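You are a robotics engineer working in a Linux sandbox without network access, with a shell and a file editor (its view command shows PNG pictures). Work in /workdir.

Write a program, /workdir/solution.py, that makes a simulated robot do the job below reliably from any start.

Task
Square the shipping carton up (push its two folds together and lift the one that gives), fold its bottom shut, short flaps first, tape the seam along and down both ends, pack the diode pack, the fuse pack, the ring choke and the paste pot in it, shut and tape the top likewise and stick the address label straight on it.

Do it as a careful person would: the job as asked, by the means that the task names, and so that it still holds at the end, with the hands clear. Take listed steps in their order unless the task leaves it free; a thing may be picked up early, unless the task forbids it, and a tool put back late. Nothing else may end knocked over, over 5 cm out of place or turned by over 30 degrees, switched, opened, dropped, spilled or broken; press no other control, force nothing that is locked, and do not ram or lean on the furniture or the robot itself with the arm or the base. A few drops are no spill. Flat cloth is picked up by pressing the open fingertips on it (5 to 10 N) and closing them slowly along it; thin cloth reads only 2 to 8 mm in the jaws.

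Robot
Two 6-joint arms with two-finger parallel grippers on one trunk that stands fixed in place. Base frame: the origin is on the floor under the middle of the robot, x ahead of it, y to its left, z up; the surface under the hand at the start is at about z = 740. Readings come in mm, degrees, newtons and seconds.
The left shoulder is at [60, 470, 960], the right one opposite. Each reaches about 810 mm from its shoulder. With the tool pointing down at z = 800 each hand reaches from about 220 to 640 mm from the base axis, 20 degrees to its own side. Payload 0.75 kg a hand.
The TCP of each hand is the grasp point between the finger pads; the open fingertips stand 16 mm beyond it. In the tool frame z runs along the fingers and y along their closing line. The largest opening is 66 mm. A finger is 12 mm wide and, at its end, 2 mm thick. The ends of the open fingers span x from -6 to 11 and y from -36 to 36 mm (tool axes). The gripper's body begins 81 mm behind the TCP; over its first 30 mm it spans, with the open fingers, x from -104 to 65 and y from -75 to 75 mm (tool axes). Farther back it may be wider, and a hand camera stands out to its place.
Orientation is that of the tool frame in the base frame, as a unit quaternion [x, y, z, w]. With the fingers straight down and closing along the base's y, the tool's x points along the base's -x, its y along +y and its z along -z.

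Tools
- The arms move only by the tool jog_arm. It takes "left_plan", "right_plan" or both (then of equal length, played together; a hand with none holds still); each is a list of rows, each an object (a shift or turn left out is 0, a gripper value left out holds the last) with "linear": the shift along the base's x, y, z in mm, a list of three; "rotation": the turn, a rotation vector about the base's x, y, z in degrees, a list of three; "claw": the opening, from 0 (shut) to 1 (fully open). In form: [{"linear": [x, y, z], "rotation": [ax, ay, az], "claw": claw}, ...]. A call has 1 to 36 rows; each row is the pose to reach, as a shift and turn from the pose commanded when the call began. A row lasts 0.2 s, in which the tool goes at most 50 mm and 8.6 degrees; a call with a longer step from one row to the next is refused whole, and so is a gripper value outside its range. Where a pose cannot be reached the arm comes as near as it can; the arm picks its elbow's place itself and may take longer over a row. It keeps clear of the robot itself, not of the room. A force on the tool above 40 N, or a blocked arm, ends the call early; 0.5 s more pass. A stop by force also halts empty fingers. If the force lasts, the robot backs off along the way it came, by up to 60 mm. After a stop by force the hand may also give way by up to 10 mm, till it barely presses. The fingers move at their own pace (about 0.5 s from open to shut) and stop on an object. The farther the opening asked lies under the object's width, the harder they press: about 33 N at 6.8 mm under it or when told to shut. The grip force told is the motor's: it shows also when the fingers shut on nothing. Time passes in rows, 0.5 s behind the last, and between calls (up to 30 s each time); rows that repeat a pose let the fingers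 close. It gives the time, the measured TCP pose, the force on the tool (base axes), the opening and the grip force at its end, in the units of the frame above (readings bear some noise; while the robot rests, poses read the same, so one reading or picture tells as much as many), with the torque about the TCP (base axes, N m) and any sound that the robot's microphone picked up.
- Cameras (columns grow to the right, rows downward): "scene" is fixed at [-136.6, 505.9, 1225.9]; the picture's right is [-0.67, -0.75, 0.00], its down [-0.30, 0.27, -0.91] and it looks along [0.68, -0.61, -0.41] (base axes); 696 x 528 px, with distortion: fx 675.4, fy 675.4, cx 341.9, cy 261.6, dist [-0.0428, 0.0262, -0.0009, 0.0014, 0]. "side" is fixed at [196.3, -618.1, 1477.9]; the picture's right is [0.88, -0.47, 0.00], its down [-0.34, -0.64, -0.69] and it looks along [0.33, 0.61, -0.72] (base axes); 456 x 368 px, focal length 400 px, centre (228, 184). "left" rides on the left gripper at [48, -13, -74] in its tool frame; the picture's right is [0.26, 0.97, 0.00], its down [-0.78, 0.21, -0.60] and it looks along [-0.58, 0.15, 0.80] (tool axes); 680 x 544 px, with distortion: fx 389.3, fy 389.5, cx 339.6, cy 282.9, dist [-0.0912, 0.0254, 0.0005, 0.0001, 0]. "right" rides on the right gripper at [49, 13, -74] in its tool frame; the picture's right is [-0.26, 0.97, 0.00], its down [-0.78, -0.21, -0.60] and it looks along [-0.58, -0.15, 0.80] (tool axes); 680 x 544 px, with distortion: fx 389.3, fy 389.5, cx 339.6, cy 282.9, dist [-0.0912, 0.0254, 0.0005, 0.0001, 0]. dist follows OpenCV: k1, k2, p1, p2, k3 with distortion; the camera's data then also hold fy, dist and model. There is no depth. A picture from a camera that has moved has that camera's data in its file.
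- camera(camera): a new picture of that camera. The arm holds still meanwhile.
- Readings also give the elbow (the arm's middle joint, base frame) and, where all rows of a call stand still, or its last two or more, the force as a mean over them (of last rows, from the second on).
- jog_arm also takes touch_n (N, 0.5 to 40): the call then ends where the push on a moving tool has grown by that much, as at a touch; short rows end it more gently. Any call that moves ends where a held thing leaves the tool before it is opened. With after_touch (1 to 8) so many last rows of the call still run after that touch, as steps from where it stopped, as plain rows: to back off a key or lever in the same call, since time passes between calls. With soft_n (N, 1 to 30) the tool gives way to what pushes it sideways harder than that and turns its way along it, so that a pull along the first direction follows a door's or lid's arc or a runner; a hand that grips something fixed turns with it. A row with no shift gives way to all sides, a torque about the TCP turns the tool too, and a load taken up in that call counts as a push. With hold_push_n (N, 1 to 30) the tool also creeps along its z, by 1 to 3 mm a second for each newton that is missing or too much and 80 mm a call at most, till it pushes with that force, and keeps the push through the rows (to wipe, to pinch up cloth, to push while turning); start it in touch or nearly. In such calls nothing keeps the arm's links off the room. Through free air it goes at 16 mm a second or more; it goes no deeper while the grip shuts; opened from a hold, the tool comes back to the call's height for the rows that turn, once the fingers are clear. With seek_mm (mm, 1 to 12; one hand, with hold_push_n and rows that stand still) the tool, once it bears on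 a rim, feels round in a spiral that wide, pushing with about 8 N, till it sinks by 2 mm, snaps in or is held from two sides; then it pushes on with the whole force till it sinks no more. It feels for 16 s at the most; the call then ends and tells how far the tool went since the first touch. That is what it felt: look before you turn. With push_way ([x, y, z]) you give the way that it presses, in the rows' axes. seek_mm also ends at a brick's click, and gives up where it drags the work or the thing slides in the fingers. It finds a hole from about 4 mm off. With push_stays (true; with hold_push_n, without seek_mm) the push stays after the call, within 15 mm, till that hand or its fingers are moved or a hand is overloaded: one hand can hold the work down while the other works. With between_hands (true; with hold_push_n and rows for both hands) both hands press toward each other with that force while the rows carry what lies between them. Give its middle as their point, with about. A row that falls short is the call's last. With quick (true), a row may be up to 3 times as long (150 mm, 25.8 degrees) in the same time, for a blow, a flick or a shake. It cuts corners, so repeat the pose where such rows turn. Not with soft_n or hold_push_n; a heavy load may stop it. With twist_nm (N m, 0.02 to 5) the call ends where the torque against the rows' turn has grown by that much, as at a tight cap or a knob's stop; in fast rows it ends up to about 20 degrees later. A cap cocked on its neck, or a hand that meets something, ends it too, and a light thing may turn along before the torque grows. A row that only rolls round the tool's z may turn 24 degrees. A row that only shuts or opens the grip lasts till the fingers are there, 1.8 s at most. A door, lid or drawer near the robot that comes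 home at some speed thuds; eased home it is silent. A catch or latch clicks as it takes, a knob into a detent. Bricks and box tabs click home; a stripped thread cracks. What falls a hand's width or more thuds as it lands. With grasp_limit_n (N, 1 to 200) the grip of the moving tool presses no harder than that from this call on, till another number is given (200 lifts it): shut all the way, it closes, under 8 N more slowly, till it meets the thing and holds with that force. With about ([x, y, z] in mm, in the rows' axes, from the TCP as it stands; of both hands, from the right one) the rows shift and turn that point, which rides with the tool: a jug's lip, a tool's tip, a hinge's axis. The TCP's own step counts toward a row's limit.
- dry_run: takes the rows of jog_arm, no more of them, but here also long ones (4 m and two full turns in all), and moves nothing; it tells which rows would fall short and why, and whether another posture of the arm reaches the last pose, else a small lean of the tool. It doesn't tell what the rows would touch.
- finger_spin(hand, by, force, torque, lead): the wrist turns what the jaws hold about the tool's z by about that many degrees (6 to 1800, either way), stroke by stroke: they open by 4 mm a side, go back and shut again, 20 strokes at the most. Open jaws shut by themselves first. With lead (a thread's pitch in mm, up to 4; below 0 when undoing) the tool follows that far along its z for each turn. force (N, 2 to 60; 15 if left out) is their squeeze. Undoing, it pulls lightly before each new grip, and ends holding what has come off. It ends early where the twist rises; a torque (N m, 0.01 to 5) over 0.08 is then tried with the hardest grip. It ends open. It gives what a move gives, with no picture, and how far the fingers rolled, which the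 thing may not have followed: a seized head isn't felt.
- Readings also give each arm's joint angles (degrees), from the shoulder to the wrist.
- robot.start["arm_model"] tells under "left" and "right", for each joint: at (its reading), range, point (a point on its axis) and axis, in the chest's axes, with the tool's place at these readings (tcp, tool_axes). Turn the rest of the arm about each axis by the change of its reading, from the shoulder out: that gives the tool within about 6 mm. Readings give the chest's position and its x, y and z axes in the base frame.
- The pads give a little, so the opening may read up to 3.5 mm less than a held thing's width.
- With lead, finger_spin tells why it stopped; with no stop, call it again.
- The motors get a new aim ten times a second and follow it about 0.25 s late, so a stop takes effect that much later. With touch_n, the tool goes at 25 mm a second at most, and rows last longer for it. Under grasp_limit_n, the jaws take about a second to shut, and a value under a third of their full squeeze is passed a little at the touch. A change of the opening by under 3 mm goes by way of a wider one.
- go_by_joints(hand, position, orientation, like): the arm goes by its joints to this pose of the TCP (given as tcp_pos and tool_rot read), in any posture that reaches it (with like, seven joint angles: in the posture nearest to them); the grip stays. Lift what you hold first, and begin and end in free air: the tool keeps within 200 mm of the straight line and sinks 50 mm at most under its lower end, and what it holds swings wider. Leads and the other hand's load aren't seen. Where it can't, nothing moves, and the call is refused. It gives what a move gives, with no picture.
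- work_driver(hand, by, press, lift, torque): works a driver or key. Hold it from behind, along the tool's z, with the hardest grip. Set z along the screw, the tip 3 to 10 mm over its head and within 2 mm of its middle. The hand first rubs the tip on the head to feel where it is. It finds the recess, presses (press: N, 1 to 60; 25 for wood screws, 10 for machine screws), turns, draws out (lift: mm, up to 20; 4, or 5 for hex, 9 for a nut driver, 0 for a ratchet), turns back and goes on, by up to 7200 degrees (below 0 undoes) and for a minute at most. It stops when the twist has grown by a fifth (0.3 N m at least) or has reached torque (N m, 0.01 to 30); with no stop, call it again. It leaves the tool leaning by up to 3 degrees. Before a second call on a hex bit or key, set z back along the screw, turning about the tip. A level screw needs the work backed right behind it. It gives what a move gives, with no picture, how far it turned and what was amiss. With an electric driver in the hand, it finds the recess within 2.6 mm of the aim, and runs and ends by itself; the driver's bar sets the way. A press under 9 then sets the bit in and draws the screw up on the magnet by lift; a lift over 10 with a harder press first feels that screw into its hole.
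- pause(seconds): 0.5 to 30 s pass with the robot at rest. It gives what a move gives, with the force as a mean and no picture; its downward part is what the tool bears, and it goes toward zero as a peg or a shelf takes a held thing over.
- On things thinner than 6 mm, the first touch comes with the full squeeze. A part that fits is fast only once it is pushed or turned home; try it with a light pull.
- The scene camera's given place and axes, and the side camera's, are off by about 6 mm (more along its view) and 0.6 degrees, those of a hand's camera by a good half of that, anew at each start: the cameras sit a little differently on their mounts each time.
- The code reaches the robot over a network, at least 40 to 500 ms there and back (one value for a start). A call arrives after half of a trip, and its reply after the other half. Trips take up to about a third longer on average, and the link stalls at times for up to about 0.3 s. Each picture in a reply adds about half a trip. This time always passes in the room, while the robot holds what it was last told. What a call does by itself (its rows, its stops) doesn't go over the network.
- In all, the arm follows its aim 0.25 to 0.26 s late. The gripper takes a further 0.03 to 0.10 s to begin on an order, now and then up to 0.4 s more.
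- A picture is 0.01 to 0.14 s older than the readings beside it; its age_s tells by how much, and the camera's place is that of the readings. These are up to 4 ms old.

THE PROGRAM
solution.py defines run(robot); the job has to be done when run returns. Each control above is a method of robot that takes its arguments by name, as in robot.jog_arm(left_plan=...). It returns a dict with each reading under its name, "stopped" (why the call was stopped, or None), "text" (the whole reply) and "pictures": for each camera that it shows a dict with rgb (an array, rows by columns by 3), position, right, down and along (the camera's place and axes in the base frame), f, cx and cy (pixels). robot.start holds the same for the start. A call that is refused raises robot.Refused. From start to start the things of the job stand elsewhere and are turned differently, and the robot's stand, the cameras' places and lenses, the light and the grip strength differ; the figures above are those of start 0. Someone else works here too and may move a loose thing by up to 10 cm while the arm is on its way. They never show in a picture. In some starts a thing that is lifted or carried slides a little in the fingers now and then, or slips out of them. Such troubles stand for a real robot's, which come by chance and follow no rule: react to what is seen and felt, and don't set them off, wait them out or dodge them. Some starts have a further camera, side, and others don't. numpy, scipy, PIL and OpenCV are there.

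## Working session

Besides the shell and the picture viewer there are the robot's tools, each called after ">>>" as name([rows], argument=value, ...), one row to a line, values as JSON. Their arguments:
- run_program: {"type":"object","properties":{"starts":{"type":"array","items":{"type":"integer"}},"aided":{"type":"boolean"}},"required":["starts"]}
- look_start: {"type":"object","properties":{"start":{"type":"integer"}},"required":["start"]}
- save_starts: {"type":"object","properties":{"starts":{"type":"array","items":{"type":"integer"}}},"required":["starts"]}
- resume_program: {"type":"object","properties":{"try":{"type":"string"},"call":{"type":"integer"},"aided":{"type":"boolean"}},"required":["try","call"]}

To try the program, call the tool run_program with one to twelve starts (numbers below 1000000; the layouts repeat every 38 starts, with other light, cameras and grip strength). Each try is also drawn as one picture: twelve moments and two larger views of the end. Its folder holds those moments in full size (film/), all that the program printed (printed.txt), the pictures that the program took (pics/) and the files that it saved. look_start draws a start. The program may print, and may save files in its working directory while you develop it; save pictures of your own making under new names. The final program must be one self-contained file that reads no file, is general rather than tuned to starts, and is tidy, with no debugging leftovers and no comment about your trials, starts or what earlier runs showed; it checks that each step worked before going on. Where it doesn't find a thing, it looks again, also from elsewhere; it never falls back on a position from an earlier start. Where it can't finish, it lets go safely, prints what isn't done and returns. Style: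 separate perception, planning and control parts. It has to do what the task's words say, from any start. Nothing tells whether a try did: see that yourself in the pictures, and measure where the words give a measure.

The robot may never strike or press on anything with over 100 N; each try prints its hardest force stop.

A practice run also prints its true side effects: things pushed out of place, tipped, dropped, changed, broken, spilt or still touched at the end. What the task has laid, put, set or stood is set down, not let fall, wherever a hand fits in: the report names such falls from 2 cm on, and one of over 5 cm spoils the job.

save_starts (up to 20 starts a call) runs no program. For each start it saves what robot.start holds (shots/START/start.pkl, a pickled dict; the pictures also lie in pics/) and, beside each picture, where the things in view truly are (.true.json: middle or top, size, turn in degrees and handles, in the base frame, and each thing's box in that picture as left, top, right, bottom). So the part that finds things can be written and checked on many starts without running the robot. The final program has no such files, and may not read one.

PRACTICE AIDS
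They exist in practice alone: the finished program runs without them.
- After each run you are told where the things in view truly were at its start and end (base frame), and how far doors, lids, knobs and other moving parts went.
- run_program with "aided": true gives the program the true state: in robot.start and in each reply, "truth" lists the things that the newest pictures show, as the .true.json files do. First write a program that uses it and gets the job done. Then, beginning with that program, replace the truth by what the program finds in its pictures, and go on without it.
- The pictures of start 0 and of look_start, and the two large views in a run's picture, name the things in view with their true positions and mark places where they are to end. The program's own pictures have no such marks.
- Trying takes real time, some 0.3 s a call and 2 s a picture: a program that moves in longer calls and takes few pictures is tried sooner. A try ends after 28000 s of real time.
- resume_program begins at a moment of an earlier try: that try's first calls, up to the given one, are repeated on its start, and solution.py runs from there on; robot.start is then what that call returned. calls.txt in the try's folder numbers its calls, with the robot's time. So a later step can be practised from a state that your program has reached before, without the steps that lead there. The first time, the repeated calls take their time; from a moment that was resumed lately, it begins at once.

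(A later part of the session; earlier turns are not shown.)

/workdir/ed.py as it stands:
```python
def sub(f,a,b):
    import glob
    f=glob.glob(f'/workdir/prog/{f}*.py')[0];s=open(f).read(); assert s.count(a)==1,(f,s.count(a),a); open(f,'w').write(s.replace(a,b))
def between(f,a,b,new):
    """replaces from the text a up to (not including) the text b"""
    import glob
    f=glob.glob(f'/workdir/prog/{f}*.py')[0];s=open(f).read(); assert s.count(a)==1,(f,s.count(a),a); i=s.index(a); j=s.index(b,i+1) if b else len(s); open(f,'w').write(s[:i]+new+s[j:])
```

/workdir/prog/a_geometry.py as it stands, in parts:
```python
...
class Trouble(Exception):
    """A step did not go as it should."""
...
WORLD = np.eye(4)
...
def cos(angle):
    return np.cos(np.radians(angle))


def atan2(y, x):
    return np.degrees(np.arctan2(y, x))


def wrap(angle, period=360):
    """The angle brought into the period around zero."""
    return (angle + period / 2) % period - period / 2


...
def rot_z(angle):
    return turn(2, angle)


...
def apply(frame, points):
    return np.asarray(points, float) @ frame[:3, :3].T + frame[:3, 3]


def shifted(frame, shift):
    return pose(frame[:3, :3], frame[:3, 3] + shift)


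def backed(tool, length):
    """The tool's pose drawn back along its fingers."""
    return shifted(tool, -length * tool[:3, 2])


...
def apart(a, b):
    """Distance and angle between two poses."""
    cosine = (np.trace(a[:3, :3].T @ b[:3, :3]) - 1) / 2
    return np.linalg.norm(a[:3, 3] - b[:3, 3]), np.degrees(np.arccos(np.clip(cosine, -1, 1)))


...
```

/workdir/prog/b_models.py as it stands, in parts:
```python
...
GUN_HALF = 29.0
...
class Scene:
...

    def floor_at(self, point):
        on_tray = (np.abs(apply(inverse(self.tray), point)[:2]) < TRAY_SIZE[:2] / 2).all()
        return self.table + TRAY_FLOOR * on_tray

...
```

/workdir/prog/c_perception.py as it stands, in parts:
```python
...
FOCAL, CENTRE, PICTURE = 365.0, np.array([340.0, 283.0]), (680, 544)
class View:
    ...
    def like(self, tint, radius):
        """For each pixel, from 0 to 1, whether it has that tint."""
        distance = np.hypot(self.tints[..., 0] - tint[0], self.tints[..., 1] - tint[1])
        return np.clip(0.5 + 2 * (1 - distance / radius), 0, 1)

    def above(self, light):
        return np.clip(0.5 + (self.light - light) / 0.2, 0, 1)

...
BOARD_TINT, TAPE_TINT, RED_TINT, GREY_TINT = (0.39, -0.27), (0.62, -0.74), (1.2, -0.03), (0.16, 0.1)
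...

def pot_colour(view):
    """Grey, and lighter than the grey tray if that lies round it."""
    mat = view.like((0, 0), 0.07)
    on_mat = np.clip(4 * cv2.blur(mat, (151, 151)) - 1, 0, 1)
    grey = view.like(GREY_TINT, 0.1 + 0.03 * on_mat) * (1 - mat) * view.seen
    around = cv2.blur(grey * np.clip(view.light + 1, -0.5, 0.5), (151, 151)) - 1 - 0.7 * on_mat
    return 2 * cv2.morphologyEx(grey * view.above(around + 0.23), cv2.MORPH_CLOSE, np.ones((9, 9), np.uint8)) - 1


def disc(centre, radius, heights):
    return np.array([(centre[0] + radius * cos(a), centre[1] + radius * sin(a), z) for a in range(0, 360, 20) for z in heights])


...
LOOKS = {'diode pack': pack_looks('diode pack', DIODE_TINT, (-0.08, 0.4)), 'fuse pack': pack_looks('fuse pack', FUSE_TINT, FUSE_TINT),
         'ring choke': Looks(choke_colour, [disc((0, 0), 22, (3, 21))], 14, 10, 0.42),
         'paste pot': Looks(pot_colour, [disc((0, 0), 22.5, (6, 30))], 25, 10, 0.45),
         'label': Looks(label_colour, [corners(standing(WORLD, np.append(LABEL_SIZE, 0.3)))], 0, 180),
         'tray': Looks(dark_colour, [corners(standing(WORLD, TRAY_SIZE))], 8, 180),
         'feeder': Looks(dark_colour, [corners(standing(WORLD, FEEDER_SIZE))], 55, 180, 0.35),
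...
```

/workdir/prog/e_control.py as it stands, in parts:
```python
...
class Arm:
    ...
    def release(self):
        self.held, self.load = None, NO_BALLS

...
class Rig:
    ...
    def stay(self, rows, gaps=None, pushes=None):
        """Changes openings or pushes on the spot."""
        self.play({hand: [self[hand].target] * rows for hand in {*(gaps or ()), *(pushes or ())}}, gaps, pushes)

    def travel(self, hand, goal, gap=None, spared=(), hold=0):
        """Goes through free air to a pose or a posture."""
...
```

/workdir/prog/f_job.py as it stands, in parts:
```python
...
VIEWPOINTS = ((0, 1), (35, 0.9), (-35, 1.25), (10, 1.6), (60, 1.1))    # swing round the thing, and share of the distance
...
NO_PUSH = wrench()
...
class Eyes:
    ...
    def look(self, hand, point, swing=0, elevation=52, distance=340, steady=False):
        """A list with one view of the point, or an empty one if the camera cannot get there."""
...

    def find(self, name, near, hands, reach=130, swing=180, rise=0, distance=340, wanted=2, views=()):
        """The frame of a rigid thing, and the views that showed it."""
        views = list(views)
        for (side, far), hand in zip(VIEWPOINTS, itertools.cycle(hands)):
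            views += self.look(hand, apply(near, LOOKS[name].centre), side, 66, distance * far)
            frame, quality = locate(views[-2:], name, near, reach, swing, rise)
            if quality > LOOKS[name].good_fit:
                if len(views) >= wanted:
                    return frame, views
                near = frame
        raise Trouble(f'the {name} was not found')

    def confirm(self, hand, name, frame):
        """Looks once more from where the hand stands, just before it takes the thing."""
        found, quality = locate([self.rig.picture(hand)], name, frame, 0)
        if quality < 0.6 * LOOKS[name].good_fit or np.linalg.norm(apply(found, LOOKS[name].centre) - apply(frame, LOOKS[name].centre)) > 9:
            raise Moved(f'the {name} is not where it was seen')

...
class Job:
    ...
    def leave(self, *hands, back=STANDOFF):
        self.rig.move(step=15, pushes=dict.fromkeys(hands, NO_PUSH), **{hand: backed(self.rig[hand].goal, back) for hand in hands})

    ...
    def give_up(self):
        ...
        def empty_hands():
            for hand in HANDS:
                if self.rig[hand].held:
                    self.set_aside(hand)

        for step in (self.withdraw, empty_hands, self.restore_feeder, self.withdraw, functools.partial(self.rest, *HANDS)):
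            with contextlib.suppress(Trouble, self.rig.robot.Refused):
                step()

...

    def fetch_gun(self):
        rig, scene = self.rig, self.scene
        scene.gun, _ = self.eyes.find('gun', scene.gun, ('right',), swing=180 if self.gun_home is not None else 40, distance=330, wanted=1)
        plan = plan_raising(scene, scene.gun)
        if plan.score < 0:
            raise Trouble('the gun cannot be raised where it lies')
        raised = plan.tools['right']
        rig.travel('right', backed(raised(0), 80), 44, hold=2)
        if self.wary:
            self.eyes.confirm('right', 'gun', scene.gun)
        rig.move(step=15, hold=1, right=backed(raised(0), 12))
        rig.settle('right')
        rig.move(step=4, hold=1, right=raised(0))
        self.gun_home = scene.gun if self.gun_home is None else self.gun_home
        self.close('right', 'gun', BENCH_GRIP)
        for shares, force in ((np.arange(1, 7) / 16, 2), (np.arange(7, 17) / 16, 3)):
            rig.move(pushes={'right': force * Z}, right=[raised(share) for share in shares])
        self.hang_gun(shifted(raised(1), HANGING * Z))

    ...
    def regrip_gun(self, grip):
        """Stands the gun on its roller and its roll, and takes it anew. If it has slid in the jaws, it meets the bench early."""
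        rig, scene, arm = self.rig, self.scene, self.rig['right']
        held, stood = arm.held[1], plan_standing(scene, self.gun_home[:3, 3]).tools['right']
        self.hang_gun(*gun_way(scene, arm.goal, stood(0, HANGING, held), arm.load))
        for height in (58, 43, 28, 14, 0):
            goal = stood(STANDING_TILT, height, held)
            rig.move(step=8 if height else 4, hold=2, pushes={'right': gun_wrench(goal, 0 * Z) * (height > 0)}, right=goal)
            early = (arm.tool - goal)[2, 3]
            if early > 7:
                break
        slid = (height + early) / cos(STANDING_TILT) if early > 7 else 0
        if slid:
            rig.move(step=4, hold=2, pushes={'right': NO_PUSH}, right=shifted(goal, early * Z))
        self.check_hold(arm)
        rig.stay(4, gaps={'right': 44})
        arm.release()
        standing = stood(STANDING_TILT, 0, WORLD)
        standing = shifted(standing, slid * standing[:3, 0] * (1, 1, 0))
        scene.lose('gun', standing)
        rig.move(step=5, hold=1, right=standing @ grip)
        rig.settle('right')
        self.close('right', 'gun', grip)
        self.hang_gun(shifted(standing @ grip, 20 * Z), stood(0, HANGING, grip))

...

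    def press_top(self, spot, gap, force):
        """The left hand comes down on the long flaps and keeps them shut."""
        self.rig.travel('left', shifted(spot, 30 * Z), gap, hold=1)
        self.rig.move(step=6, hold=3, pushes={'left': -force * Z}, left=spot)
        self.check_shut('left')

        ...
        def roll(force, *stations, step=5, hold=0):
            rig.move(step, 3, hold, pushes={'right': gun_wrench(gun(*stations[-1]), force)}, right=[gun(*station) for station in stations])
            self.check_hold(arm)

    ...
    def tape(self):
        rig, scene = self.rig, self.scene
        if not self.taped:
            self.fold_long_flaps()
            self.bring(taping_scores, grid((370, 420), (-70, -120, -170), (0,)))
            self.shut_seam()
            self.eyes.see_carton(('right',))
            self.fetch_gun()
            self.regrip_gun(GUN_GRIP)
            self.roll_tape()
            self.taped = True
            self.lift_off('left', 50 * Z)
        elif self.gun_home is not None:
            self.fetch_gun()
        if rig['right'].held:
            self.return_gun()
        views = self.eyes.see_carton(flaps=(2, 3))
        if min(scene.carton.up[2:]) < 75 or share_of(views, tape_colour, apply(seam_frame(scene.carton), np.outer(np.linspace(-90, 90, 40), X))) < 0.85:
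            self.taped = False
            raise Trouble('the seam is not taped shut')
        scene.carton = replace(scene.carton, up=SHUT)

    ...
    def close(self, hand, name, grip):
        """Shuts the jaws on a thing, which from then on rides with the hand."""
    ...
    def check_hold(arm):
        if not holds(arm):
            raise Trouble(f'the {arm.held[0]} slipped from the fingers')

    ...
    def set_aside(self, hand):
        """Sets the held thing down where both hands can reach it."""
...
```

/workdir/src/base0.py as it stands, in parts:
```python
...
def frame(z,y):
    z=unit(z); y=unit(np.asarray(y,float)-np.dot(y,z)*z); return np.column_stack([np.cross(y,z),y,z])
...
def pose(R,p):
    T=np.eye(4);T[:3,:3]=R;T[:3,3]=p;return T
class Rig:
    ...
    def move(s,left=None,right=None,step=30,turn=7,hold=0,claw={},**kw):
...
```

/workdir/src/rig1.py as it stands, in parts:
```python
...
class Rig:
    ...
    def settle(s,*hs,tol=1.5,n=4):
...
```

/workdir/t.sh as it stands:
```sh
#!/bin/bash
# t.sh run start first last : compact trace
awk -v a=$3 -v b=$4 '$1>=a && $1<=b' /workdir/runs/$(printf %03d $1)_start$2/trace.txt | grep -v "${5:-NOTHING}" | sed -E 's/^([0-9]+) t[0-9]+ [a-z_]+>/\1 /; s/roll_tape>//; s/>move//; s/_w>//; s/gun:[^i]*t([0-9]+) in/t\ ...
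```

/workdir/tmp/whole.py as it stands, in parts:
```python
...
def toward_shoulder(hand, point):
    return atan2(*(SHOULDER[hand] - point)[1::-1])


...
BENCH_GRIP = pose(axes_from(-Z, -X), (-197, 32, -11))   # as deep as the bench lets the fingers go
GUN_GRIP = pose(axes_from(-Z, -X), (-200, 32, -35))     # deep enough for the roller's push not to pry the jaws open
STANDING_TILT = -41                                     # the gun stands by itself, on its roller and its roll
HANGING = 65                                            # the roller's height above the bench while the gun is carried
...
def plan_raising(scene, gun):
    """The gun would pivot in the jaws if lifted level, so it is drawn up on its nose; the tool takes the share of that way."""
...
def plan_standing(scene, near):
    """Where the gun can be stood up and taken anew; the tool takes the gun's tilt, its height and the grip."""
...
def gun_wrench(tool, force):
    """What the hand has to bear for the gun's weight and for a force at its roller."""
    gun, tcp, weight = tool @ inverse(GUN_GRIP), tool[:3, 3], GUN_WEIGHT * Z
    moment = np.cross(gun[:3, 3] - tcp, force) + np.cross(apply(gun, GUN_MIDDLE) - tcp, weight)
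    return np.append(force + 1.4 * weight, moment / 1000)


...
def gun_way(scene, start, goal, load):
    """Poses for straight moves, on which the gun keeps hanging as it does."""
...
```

```bash
cd /workdir && sed -n '/^class Carton/,/^# The tape gun/p' prog/b_models.py; sed -n 338,342p prog/d_stages.py; sed -n 416,455p prog/d_stages.py
```

```text
class Carton:
    """The frame lies in the middle of the squared carton, x along the seam, z toward the flaps in work.

    skew is the angle between the walls. up and down hold the flaps' angles from straight out,
    for the walls at +x, -x, +y and -y.
    """
    frame: np.ndarray
    skew: float = 90.0
    up: tuple = UPRIGHT
    down: tuple = UPRIGHT

    def walls(self):
        """For each wall: a frame on its inner face with x outward, its half length and its hinges' height."""
        slant = WIDTH * heading(self.skew)
        base = np.array([0, -WIDTH / 2, 0])
        places = ((base + X * LENGTH / 2 + slant / 2, self.skew - 90), (base - X * LENGTH / 2 + slant / 2, self.skew + 90),
                  (base + slant, 90), (base, -90))
        return [(self.frame @ flat_pose(*middle, yaw), half, hinge) for (middle, yaw), half, hinge in
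                zip(places, (WIDTH / 2, WIDTH / 2, LENGTH / 2, LENGTH / 2), (SHORT_HINGE,) * 2 + (LONG_HINGE,) * 2)]

    def blocks(self):
        return [(self.frame @ frame, half) for frame, half in carton_blocks(self.skew, self.up, self.down)]

    def boards(self):
        solids = []
        for (wall, half, hinge), up, down in zip(self.walls(), self.up, self.down):
            solids.append(block(wall, (0, -half, -hinge), (BOARD, half, hinge)))
            for end, angle in ((1, up), (-1, down)):
                flap = wall @ pose(rot_y(-end * angle), (0, 0, end * hinge))
                solids.append(block(flap, (0, 1.5 - half, 0), (BOARD, half - 1.5, end * FLAP)))
        return solids

    def flap(self, index, angle):
        """A frame on the hinge of an up flap at that angle: x out of its outer face, z toward its edge."""
        wall, _, hinge = self.walls()[index]
        return wall @ pose(rot_y(-angle), (0, 0, hinge))

    def points(self):
        """Points spread over the boards."""
        spread = np.array([(0, y, z) for y in np.linspace(-1, 1, 7) for z in (-1, -0.33, 0.33, 1)])
        return np.vstack([apply(frame, spread * half) for frame, half in self.blocks()])

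    @property
    def middle(self):
        return apply(self.frame, WIDTH / 2 * (heading(self.skew) - Y))

    @property
    def standing(self):
        return self.frame[2, 2] > 0.5

    @property
    def lying(self):
        return self.frame[2, 1] > 0.5

    @property
    def pinchable(self):
        return self.skew > 45 and self.frame[2, 2] > -0.5 and max(self.up[2:]) < 15

    @property
    def top(self):
        return self.frame[2, 3] + OUTER[2]

    @property
    def loose(self):
        """Whether the walls can still swing, with no flap folded between them."""
        return max(self.up + self.down) < 45

    def covers(self, point):
        return (np.abs(apply(inverse(self.frame), point)[:2]) < OUTER[:2]).all()

    def at(self, frame):
        return replace(self, frame=frame)

    def skewed(self, skew):
        """The same carton with its walls swung; one that lies keeps its lowest wall, any other its middle."""
        carton = replace(self, skew=float(np.clip(skew, FLAT, 135)))
        return carton if self.lying else carton.at(shifted(self.frame, self.middle - carton.middle))

    def moved(self, shift, swing):
        """The same carton, turned about the vertical through its middle and shifted."""
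        return self.at(pose(rot_z(swing), self.middle + shift) @ shifted(self.frame, -self.middle))

    def reversed(self):
        """For a carton with one end shut: the same outline, with the other end shut."""
        return self.at(self.frame @ pose(rot_y(180), (BOARD - FLAP) * Z))

    def on(self, table):
        """The same carton, raised or lowered to rest on the table."""
        return self.at(shifted(self.frame, Z * (table - min(corners(solid)[:, 2].min() for solid in self.blocks()))))

    def footing(self):
        """For a carton that lies on its wall: a frame under that wall's middle, x toward the right fold, z up."""
        return self.frame @ inverse(LYING)


@functools.lru_cache(200)
def carton_blocks(skew, up, down):
    return Carton(WORLD, skew, up, down).boards()


def flat_carton(middle):
    return Carton(middle @ pose(None, (-WIDTH / 2, 0, 0)) @ LYING, FLAT)


# The tape gun's frame lies in its roller: x from the handle to the nose, z along the roller.
def stood_up(scene, carton, x):
    """The squared carton, that far ahead, after a quarter turn that brings its near flaps up."""
    return Carton(flat_pose(x, *carton.middle[1:], yaw_of(carton.frame)), carton.skew).on(scene.table)



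@functools.cache
def pinches(index):
    """Grips on the edge of a flap, in its frame, each with a cost."""
    return [(abs(along) / 20 + abs(slant) / 15, pose(rot_x(slant) @ axes_from(-Z, side * Y), (BOARD / 2, along, FLAP - 15)))
            for along in ((0,) if index < 2 else (0, -40, 40)) for slant in (0, -18, 18, -35, 35, -50, 50) for side in (-1, 1)]


def plan_pinch(scene, way):
    """One hand holds a flap that stands straight out, and leads the carton along the way."""
    start = way[0]

    def tool(grip, carton):
        return carton.frame @ grip

    options = [(cost + 2 * (index < 2), inverse(start.frame) @ start.flap(index, 0) @ grip) for index in range(4)
               if abs(start.up[index]) < 15 and start.flap(index, 0)[2, 3] > scene.table + 40 for cost, grip in pinches(index)]
    return max((plan_hands(scene, [(carton,) for carton in way], way, Wish(hand, tool, options, 30)) for hand in HANDS[::-1]),
               key=lambda plan: plan.score)


def best_way(scene, start, goal):
    """The clearance on a way to the goal, and that way: over the bench, or with a quarter turn."""
    if start.standing == goal.standing:
        return best_slide(scene, start, goal)
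    way = carry_way(scene, start, goal)
    return passage(scene, way[1::2]), way


def reaching_scores(scene, start, goal):
    """How safely the carton gets from one place to another."""
    if goal is not start and start.pinchable:
        score, way = best_way(scene, start, goal)
        yield score
        yield plan_pinch(scene, way).score
    elif goal is not start and start.skew > 45:
        yield plan_carry(scene, start, goal).score
    elif goal is not start:
        yield best_slide(scene, start, goal)[0]
```

```bash
cd /workdir && cp -r prog prog_74 && cat > tmp/e1.py <<'EOF'
from ed import *
between('f_','    def fetch_gun(self):','    def press_top(self','''    def find_gun(self):
        """A standing gun is seen from the side that shows its hub."""
        scene = self.scene
        if scene.gun_stands:
            side = wrap(atan2(*scene.gun[1::-1, 2]) - toward_shoulder('right', scene.gun[:3, 3]))
            scene.gun, _ = self.eyes.find('gun', scene.gun, ('right',), 0, distance=300, wanted=1, side=side)
        else:
            scene.gun[2, 3] = scene.table + GUN_HALF
            scene.gun, _ = self.eyes.find('gun', scene.gun, ('right',), swing=40 if self.gun_home is None else 180, distance=330, wanted=1)

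    def grip_gun(self, grip):
        rig, scene = self.rig, self.scene
        tool = scene.gun @ grip
        rig.travel('right', backed(tool, 90), 44, hold=2)
        if self.wary:
            self.eyes.confirm('right', 'gun', scene.gun)
        rig.move(step=15, hold=1, right=backed(tool, 12))
        rig.settle('right')
        rig.move(step=4, hold=1, right=tool)
        self.gun_home = scene.gun if self.gun_home is None else self.gun_home
        self.close('right', 'gun', grip)

    def hang_gun(self, *way):
        self.rig.move(step=12, pushes={'right': gun_wrench(way[-1], 0 * Z)}, right=list(way))
        self.check_hold(self.rig['right'])

    def fetch_gun(self, grip):
        """Gets the gun to hang from the right hand in that grip, whether it lies, stands or is held in the other one."""
        rig, scene, arm = self.rig, self.scene, self.rig['right']
        while not arm.held or not np.allclose(arm.held[1], grip):
            if arm.held:
                self.stand_gun()
            self.find_gun()
            if scene.gun_stands:
                standing = scene.gun
                self.grip_gun(grip)
                self.hang_gun(shifted(standing @ grip, 20 * Z), shifted(standing @ pose(rot_z(-STANDING_TILT)) @ grip, HANGING * Z))
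            else:
                self.raise_gun()

    def raise_gun(self):
        plan = plan_raising(self.scene, self.scene.gun)
        if plan.score < 0:
            raise Trouble('the gun cannot be raised where it lies')
        raised = plan.tools['right']
        self.grip_gun(BENCH_GRIP)
        for shares, force in ((np.arange(1, 7) / 16, 2), (np.arange(7, 17) / 16, 3)):
            self.rig.move(pushes={'right': force * Z}, right=[raised(share) for share in shares])
        self.hang_gun(shifted(raised(1), HANGING * Z))

    def stand_gun(self):
        """Stands the gun on its roller and its roll. If it has slid in the jaws, it meets the bench early."""
        rig, scene, arm = self.rig, self.scene, self.rig['right']
        held, stood = arm.held[1], plan_standing(scene, self.gun_home[:3, 3]).tools['right']
        self.hang_gun(*gun_way(scene, arm.goal, stood(0, HANGING, held), arm.load))
        for height in (58, 43, 28, 14, 0):
            goal = stood(STANDING_TILT, height, held)
            rig.move(step=8 if height else 4, hold=2, pushes={'right': gun_wrench(goal, 0 * Z) * (height > 0)}, right=goal)
            early = (arm.tool - goal)[2, 3]
            if early > 7:
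                break
        slid = (height + early) / cos(STANDING_TILT) if early > 7 else 0
        if slid:
            rig.move(step=4, hold=2, pushes={'right': NO_PUSH}, right=shifted(goal, early * Z))
        self.check_hold(arm)
        rig.stay(4, gaps={'right': 44})
        arm.release()
        standing = stood(STANDING_TILT, 0, WORLD)
        scene.gun = shifted(standing, slid * standing[:3, 0] * (1, 1, 0))
        self.leave('right', back=90)

    def return_gun(self):
        rig, scene, arm = self.rig, self.scene, self.rig['right']
        self.fetch_gun(BENCH_GRIP)
        raised = plan_raising(scene, self.gun_home).tools['right']
        upright = np.degrees(np.arccos(-arm.goal[2, 2])) / 90
        if upright > 0.9:
            self.hang_gun(shifted(raised(1), HANGING * Z))
        for shares, force in ((np.linspace(1, 0.4, 10), 4), (np.linspace(0.4, 0, 7), 1)):
            rig.move(step=15, pushes={'right': force * Z}, right=[raised(share * min(upright, 1)) for share in shares])
        rig.stay(4, gaps={'right': 44}, pushes={'right': NO_PUSH})
        arm.release()
        scene.gun = self.gun_home
        self.leave('right', back=80)
        self.find_gun()
        distance, angle = apart(scene.gun, self.gun_home)
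        if distance > 35 or angle > 20:
            raise Trouble('the gun is not back in its place')
        self.gun_home = None

''')
sub('f_','        rig, scene, arm = self.rig, self.scene, self.rig[\'right\']\n        while not arm.held','        scene, arm = self.scene, self.rig[\'right\']\n        while not arm.held')
sub('f_','''            self.fetch_gun()
            self.regrip_gun(GUN_GRIP)
''','''            self.fetch_gun(GUN_GRIP)
''')
sub('f_','''        elif self.gun_home is not None:
            self.fetch_gun()
        if rig['right'].held:
            self.return_gun()
''','''        if self.gun_home is not None:
            self.return_gun()
''')
sub('f_','''distance=340, wanted=2, views=()):
        """The frame of a rigid thing, and the views that showed it."""
        views = list(views)
        for (side, far), hand in zip(VIEWPOINTS, itertools.cycle(hands)):
            views += self.look(hand, apply(near, LOOKS[name].centre), side, 66, distance * far)''','''distance=340, wanted=2, side=0):
        """The frame of a rigid thing, and the views that showed it."""
        views = []
        for (aside, far), hand in zip(VIEWPOINTS, itertools.cycle(hands)):
            views += self.look(hand, apply(near, LOOKS[name].centre), side + aside, 66, distance * far)''')
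sub('f_','''                    self.set_aside(hand)

        for step''','''                    self.set_aside(hand)
            if self.gun_home is not None:
                self.return_gun()

        for step''')
sub('f_',"                if self.rig[hand].held:\n                    self.set_aside","                if self.rig[hand].held and self.rig[hand].held[0] != 'gun':\n                    self.set_aside")
sub('b_','''    def floor_at(self, point):''','''    @property
    def gun_stands(self):
        return self.gun[2, 2] < 0.5

    def floor_at(self, point):''')
between('c_','def pot_colour(view):','def disc(','''def pot_colour(view):
    """Grey, and lighter than what lies round it unless it stands alone on the mat."""
    mat, radius = view.like((0, 0), 0.07), FOCAL * 33 / max(view.frame[2, 3] - 750, 100)
    wide = (cv2.distanceTransform((cv2.blur(mat, (5, 5)) < 0.5).astype(np.uint8), cv2.DIST_L2, 5) > radius) & view.seen
    alone = (cv2.distanceTransform((~wide).astype(np.uint8), cv2.DIST_L2, 5) > 1.4 * radius).astype(np.float32)
    grey = view.like(GREY_TINT, 0.1 + 0.03 * alone) * (1 - mat) * view.seen
    around = cv2.blur(grey * np.clip(view.light + 1, -0.5, 0.5), (int(4 * radius),) * 2) - 1 - 0.7 * alone
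    return 2 * cv2.morphologyEx(grey * view.above(around + 0.23), cv2.MORPH_CLOSE, np.ones((9, 9), np.uint8)) - 1


''')
EOF
python tmp/e1.py 2>&1 | tail -3 || true; PYTHONPATH=. python -c "print(1)"; grep -n "views=" prog/f_job.py; cat py; cat sv.py; ls runs/*/shots.pkl | wc -l; for f in runs/0[56]*/shots.pkl; do d=$(dirname $f); grep -q "== 13" $d/out.txt && echo $d; done
```

```text
1
#!/bin/bash
cd /workdir; PYTHONPATH=$PYTHONPATH:/workdir nobuild=1 exec python "$@"
"""sv.py run start first last [scale]: the pictures of those calls with the believed carton drawn in"""
from off import *
import b_models
def rich(x):
    if isinstance(x,tuple) and len(x)==3 and isinstance(x[0],str) and x[0]=='@':
        o=object.__new__(getattr(b_models,x[1])); vars(o).update({k:rich(v) for k,v in x[2].items()}); return o
    if isinstance(x,dict): return {k:rich(v) for k,v in x.items()}
    return x
def load(run,start,a=0,b=1e9):
    out=[]
    for s in pickle.load(open(rundir(run,start)+'/shots.pkl','rb')):
        if a<=s['n']<=b:
            s['pic']['rgb']=cv2.imdecode(s['pic'].pop('jpg'),1)
            v=View(s['cam'],s['pic'],s['readings'],s['frame'],s['arms']);v.truth=s['truth'];v.n=s['n'];v.stage=s['stage'];v.tag=s['tag'];v.scene=rich(pickle.loads(s['scene']));v.fresh=s['fresh']
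            if s['tint'] is not None: v.balance(s['tint'])
            out.append(v)
    return out
def drawn(v,c=None):
    im=v.rgb.copy();c=c or v.scene.carton
    if c is not None: overlay(v,[corners(b) for b in c.blocks()],im)
    return tag(im,f'{v.n} {v.tag[-28:]}')
if __name__=='__main__':
    a=sys.argv[1:];V=load(*map(int,a[:4]));mont([drawn(v) for v in V],min(len(V),3),'tmp/a.png',float(a[4]) if len(a)>4 else .6)
50
```

```bash
cd /workdir && for s in 7 20; do n=$(grep "tape tore" runs/074_start$s/out.txt | head -1 | sed -E 's/.*@ ([0-9]+).*/\1/'); ./t.sh 74 $s $((n-7)) $n | sed -E 's/(bbf|fbf|lbf|rbf|btf|ftf|ltf|rtf|lw|rw|bw)=-?[0-9]+ //g' | cut -c1-200; done; python tmp/tp.py 74 | cut -c1-200 | head -70
```

```text
760 regrip_gun>hang_gun |r [450 -343 1021] e[2 0 0] F[9 -4 -10] g15.2/33 c[436 -258 787]y174t90 t91 tool[-61 22 -29] M0.10
761 move |r [583 -260 1000] e[0 1 2] F[-13 0 -2] g15.2/33 c[436 -258 787]y174t90 t90 tool[-61 22 -28] M0.12
762 roll |r [588 -147 1001] e[0 4 2] F[-14 -3 -1] g15.2/33 c[436 -258 787]y174t90 t90 tool[-62 22 -29] M0.04
763 settle |r [590 -155 999] e[2 -3 0] F[1 0 0] g15.2/33 c[436 -258 787]y174t90 t91 tool[-61 22 -29] M0.11
764 settle |r [589 -152 998] e[0 0 0] F[12 2 -7] g15.2/32 c[436 -258 787]y174t90 t90 tool[-62 23 -29] M0.14
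765 press>roll |r [571 -151 992] e[1 -1 -6] F[17 1 -10] g15.2/33 c[436 -258 787]y174t90 t90 tool[-62 23 -28] M-0.76
766 press>roll |r [571 -151 992] e[1 -1 -6] F[14 0 -10] g15.3/33 c[436 -258 787]y174t90 t90 tool[-61 22 -28] M-0.98 heard: rip
767 lay>roll |r [572 -150 1028] e[2 -1 -8] F[8 0 -12] g15.3/33 c[436 -258 787]y174t90 t91 tool[-61 23 -28] M-0.81 heard: snap, rip, rip
694 roll |r [588 -146 1003] e[0 1 6] F[-14 -3 -1] g15.5/33 c[435 -258 787]y175t90 t92 tool[-58 19 -35] M0.03
695 settle |r [590 -149 997] e[2 -2 0] F[-8 -1 -1] g15.5/33 c[435 -258 787]y175t90 t91 tool[-58 20 -34] M0.16
696 settle |r [590 -149 997] e[2 -2 0] F[1 0 -3] g15.5/33 c[435 -258 787]y175t90 t91 tool[-57 20 -35] M0.17
697 settle |r [587 -147 993] e[-1 0 -3] F[7 2 -8] g15.5/33 c[435 -258 787]y175t90 t91 tool[-57 19 -34] M0.18
698 press>roll |r [570 -146 991] e[1 -1 -6] F[20 2 -11] g15.3/33 c[435 -258 787]y175t90 t91 tool[-58 20 -34] M-0.86 heard: rip
699 press>roll |r [570 -146 991] e[1 -1 -6] F[16 2 -9] g15.3/33 c[435 -258 787]y175t90 t91 tool[-58 20 -34] M-0.88
700 press>roll |r [570 -146 991] e[0 -1 -6] F[18 2 -10] g15.3/34 c[435 -258 787]y175t90 t91 tool[-57 20 -34] M-1.01
701 lay>roll |r [570 -145 1028] e[0 0 -6] F[8 1 -12] g15.4/33 c[435 -258 787]y175t90 t91 tool[-58 20 -34] M-1.00 heard: snap, rip, rip
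74 4 224 bot 23 |FP(g15.6 t93) 76 87 90 102 |W(g16.3 t93) 85rr |- .r |T .r .r .rr .rrr |N 47 |NP(dx285) 59 88r 85 89r |N 86 85 88r 41S 11
74 4 323 bot 23 |FP(g14.8 t93) 78 92 96 89 101 |W(g15.8 t93) 89rr |- .r |T .r .r .rrr .rr |N 35 |NP(dx291) 59 80r 96r |N 79 87 82r 53S 14
74 4 444 bot 23 |FP(g15.8 t91) 72 87 94 104 |W(g16.5 t91) 91rr |- .r |T .r .r .rrr .rrr |N 42 |NP(dx289) 58 80r 93 |N 88 85r 87 44S 12
74 4 833 top 23 |FP(g15.7 t94) 80 83 97 101 |W(g16.6 t94) 90 |FP(g15.6 t94) 82r 92 108 |W(g17.1 t91) 85rr |- .r |T .r .rr .rr .rrr |N 36 |NP(dx245) 70 101r 116 113 116 115r |N 109 104 110
74 4 933 top 23 |FP(g15.1 t96) 80 88 90 105 |W(g16.2 t95) 91 |FP(g15.2 t95) 79 97 105 105 103 |W(g17.9 t92) 88r |- .r |T .r .rr .rr .rr |N 33 |NP(dx246) 74 107r 112 114 117 |N 106r 120 114 38S 11
74 5 271 bot 33 |FP(g15.4 t90) 72 107 |W(g15.4 t90) 98rr |- .r |T .r .rr .rr .rr |N 35 |NP(dx288) 54 82r 91 |N 82r 82 83r 56S 13
74 5 634 top 33 |FP(g15.6 t91) 95r |W(g15.6 t91) 84r |- .r |T .r .r .rr .rr |N 38 |NP(dx256) 53 92 101r 124 |N 128r 122 121r 46S 8
74 7 270 bot 34 |FP(g17.1 t93) 67 92 100 |W(g17.5 t93) 95 |FP(g17.0 t93) 79 104 113 111 114 120 |W(g17.5 t93) 114
74 7 346 bot 33 |FP(g14.9 t88) 75 90 105 |W(g15.0 t88) 102rr |- .r |T .r .r .rr .rr |N 33 |NP(dx264) 83r 102 108 |N 111r 103 102r 59S 13
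74 7 761 top 33 |FP(g15.2 t90) 76 98r |W(g15.3 t91) 81Srr
74 7 826 top 33 |FP(g15.3 t88) 73r 97Sr |W(g15.4 t88) 92rr
74 7 893 top 32 |FP(g16.1 t91) 71r 99 |W(g16.4 t91) 97Srr
74 7 957 top 33 |FP(g16.0 t90) 76r 96 |W(g16.0 t90) 92rr |- .r |T .r .rr .rr .rr |N 37 |NP(dx245) 68 98r 117 |N 119r 119 111r 58SrS 11
74 9 224 bot 22 |FP(g17.3 t92) 69 81 81 90 |W(g18.6 t92) 83 |FP(g16.8 t94) 63 89 89 87 |W(g19.2 t93) 89
74 9 303 bot 21 |FP(g14.9 t92) 65 87 90 98 99 101 |W(g17.3 t91) 92rr |- .r |T .r .rr .rr .rr |N 35 |NP(dx290) 68r 98 |N 87r 87r 98 45S 6
74 9 637 top 21 |FP(g17.0 t92) 68 78 76 87 |W(g19.4 t91) 79 |FP(g17.0 t93) 49 77 85 92 |W(g20.1 t94) 81
74 9 709 top 21 |FP(g14.9 t91) 71 88r 90 |W(g16.1 t90) 78Sr
74 9 780 top 21 |FP(g15.2 t95) 72 84 95 89 90 |W(g17.5 t94) 82 |FP(g15.0 t94) 67 85r 91 102 |W(g18.1 t94) 94 |T .Srr
74 9 858 top 21 |FP(g16.9 t94) 59 81 83 88 82 |W(g19.6 t92) 71 |FP(g16.8 t93) 59 82 85 91 |W(g19.7 t94) 85
74 9 932 top 21 |FP(g16.4 t92) 58 85r 79 90 |W(g18.8 t91) 84Srr
74 14 239 bot 33 |FP(g15.0 t89) 76 90 95 106 |W(g15.0 t89) 97rr |- .r |T .r .r .rrr .rr |N 39 |NP(dx278) 86r 93r 104r |N 95 97 99r 66S 8
74 14 619 top 33 |FP(g15.3 t91) 71 99r |W(g15.4 t90) 106Srr
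74 14 703 top 33 |FP(g14.9 t94) 70 89r |W(g15.0 t94) 89Srr
74 14 766 top 34 |FP(g15.3 t91) 79r 89 |W(g15.4 t91) 85rr |- .r |T .r .rr .rr .rr |N 39 |NP(dx246) 79 104r 124 |N 121r 120 118r 67SrS 13
74 19 263 bot 32 |FP(g15.1 t90) 66 100r |W(g15.2 t91) 102r |- .r |T .r .r .rrr .rr |N 43 |NP(dx288) 51 77r 91 |N 86r 81 79r 62S 13
74 19 681 top 33 |FP(g15.1 t90) 70r 100 |W(g15.4 t91) 97rr |- .r |T .rr .rr .rr .rr |N 33 |NP(dx241) 67 102r 111 |N 114 112r 105 67rS 9
74 20 291 bot 33 |FP(g15.7 t90) 75 92 97 103 |W(g15.8 t91) 101rr |- .r |T .r .rr .rr .rr |N 42 |NP(dx279) 74r 100 |N 100 91r 101 64S 12
74 20 693 top 33 |FP(g15.3 t91) 86r 88 101 |W(g15.4 t91) 100Srr
74 20 759 top 33 |FP(g16.0 t91) 81r 87 102 |W(g16.3 t91) 98rr |- .r |T .rr .rr .rr .rr |N 38 |NP(dx252) 78 108r 116 |N 109r 111 113rSr 18 |- .S
74 21 224 bot 33 |FP(g14.9 t89) 69 96 107 |W(g15.0 t89) 96rr |- .r |T .r .r .rr .rrr |N 34 |NP(dx280) 60r 82 103 |N 91r 99 100r 53S 11
74 21 612 top 34 |FP(g15.0 t89) 75r 94 |W(g15.0 t89) 100r |- .r |T .rr .rr .rr .rr |N 37 |NP(dx248) 65 94r 125 |N 115 110r 113 60rS 14
74 26 388 bot 31 |FP(g14.8 t89) 71 92 100 |W(g14.8 t89) 97rr |- .r |T .r .r .rr .rrr |- .r |N 37 |NP(dx294) 71r 86 85 99 |N 87 84r 82 51rS 12
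74 26 793 top 31 |FP(g14.8 t89) 88r |W(g14.8 t89) 69Sr
74 26 860 top 31 |FP(g15.0 t89) 85rSr 98 |W(g15.1 t88) 85rr
74 26 929 top 31 |FP(g14.7 t89) 70r 103 |W(g14.7 t89) 94Srr
74 26 999 top 32 |FP(g15.0 t88) 72r 108 |W(g15.4 t88) 94Srr
74 26 1086 top 31 |FP(g15.0 t88) 75r 92 |W(g14.8 t88) 90Srr
74 28 341 bot 29 |FP(g17.0 t95) 73 92 95 96 98 103 |W(g17.5 t95) 93 |FP(g16.7 t95) 72 98 112 105 105 118 |W(g18.7 t95) 104
74 28 420 bot 29 |FP(g16.6 t92) 62 84 94 101 |W(g17.5 t92) 97 |FP(g16.8 t93) 54 91 110 112 112 117 |W(g18.3 t93) 103
74 28 500 bot 29 |FP(g16.2 t92) 67 94 102 |W(g16.4 t92) 89rr |- .r |T .r .rr .rr .rr |N 39 |NP(dx274) 61 82 100r |N 88r 80 90r 57S 8
74 28 884 top 29 |FP(g15.3 t96) 80 95 100 |W(g15.8 t96) 95 |FP(g15.5 t97) 77 100 112 118 |W(g16.5 t96) 103
74 28 957 top 29 |FP(g15.5 t91) 70r 95 |W(g16.0 t91) 89r |- .r |T .rr .rr .rr .rr |N 37 |NP(dx244) 70 105r 108 |N 113r 103 97 62S 13
```

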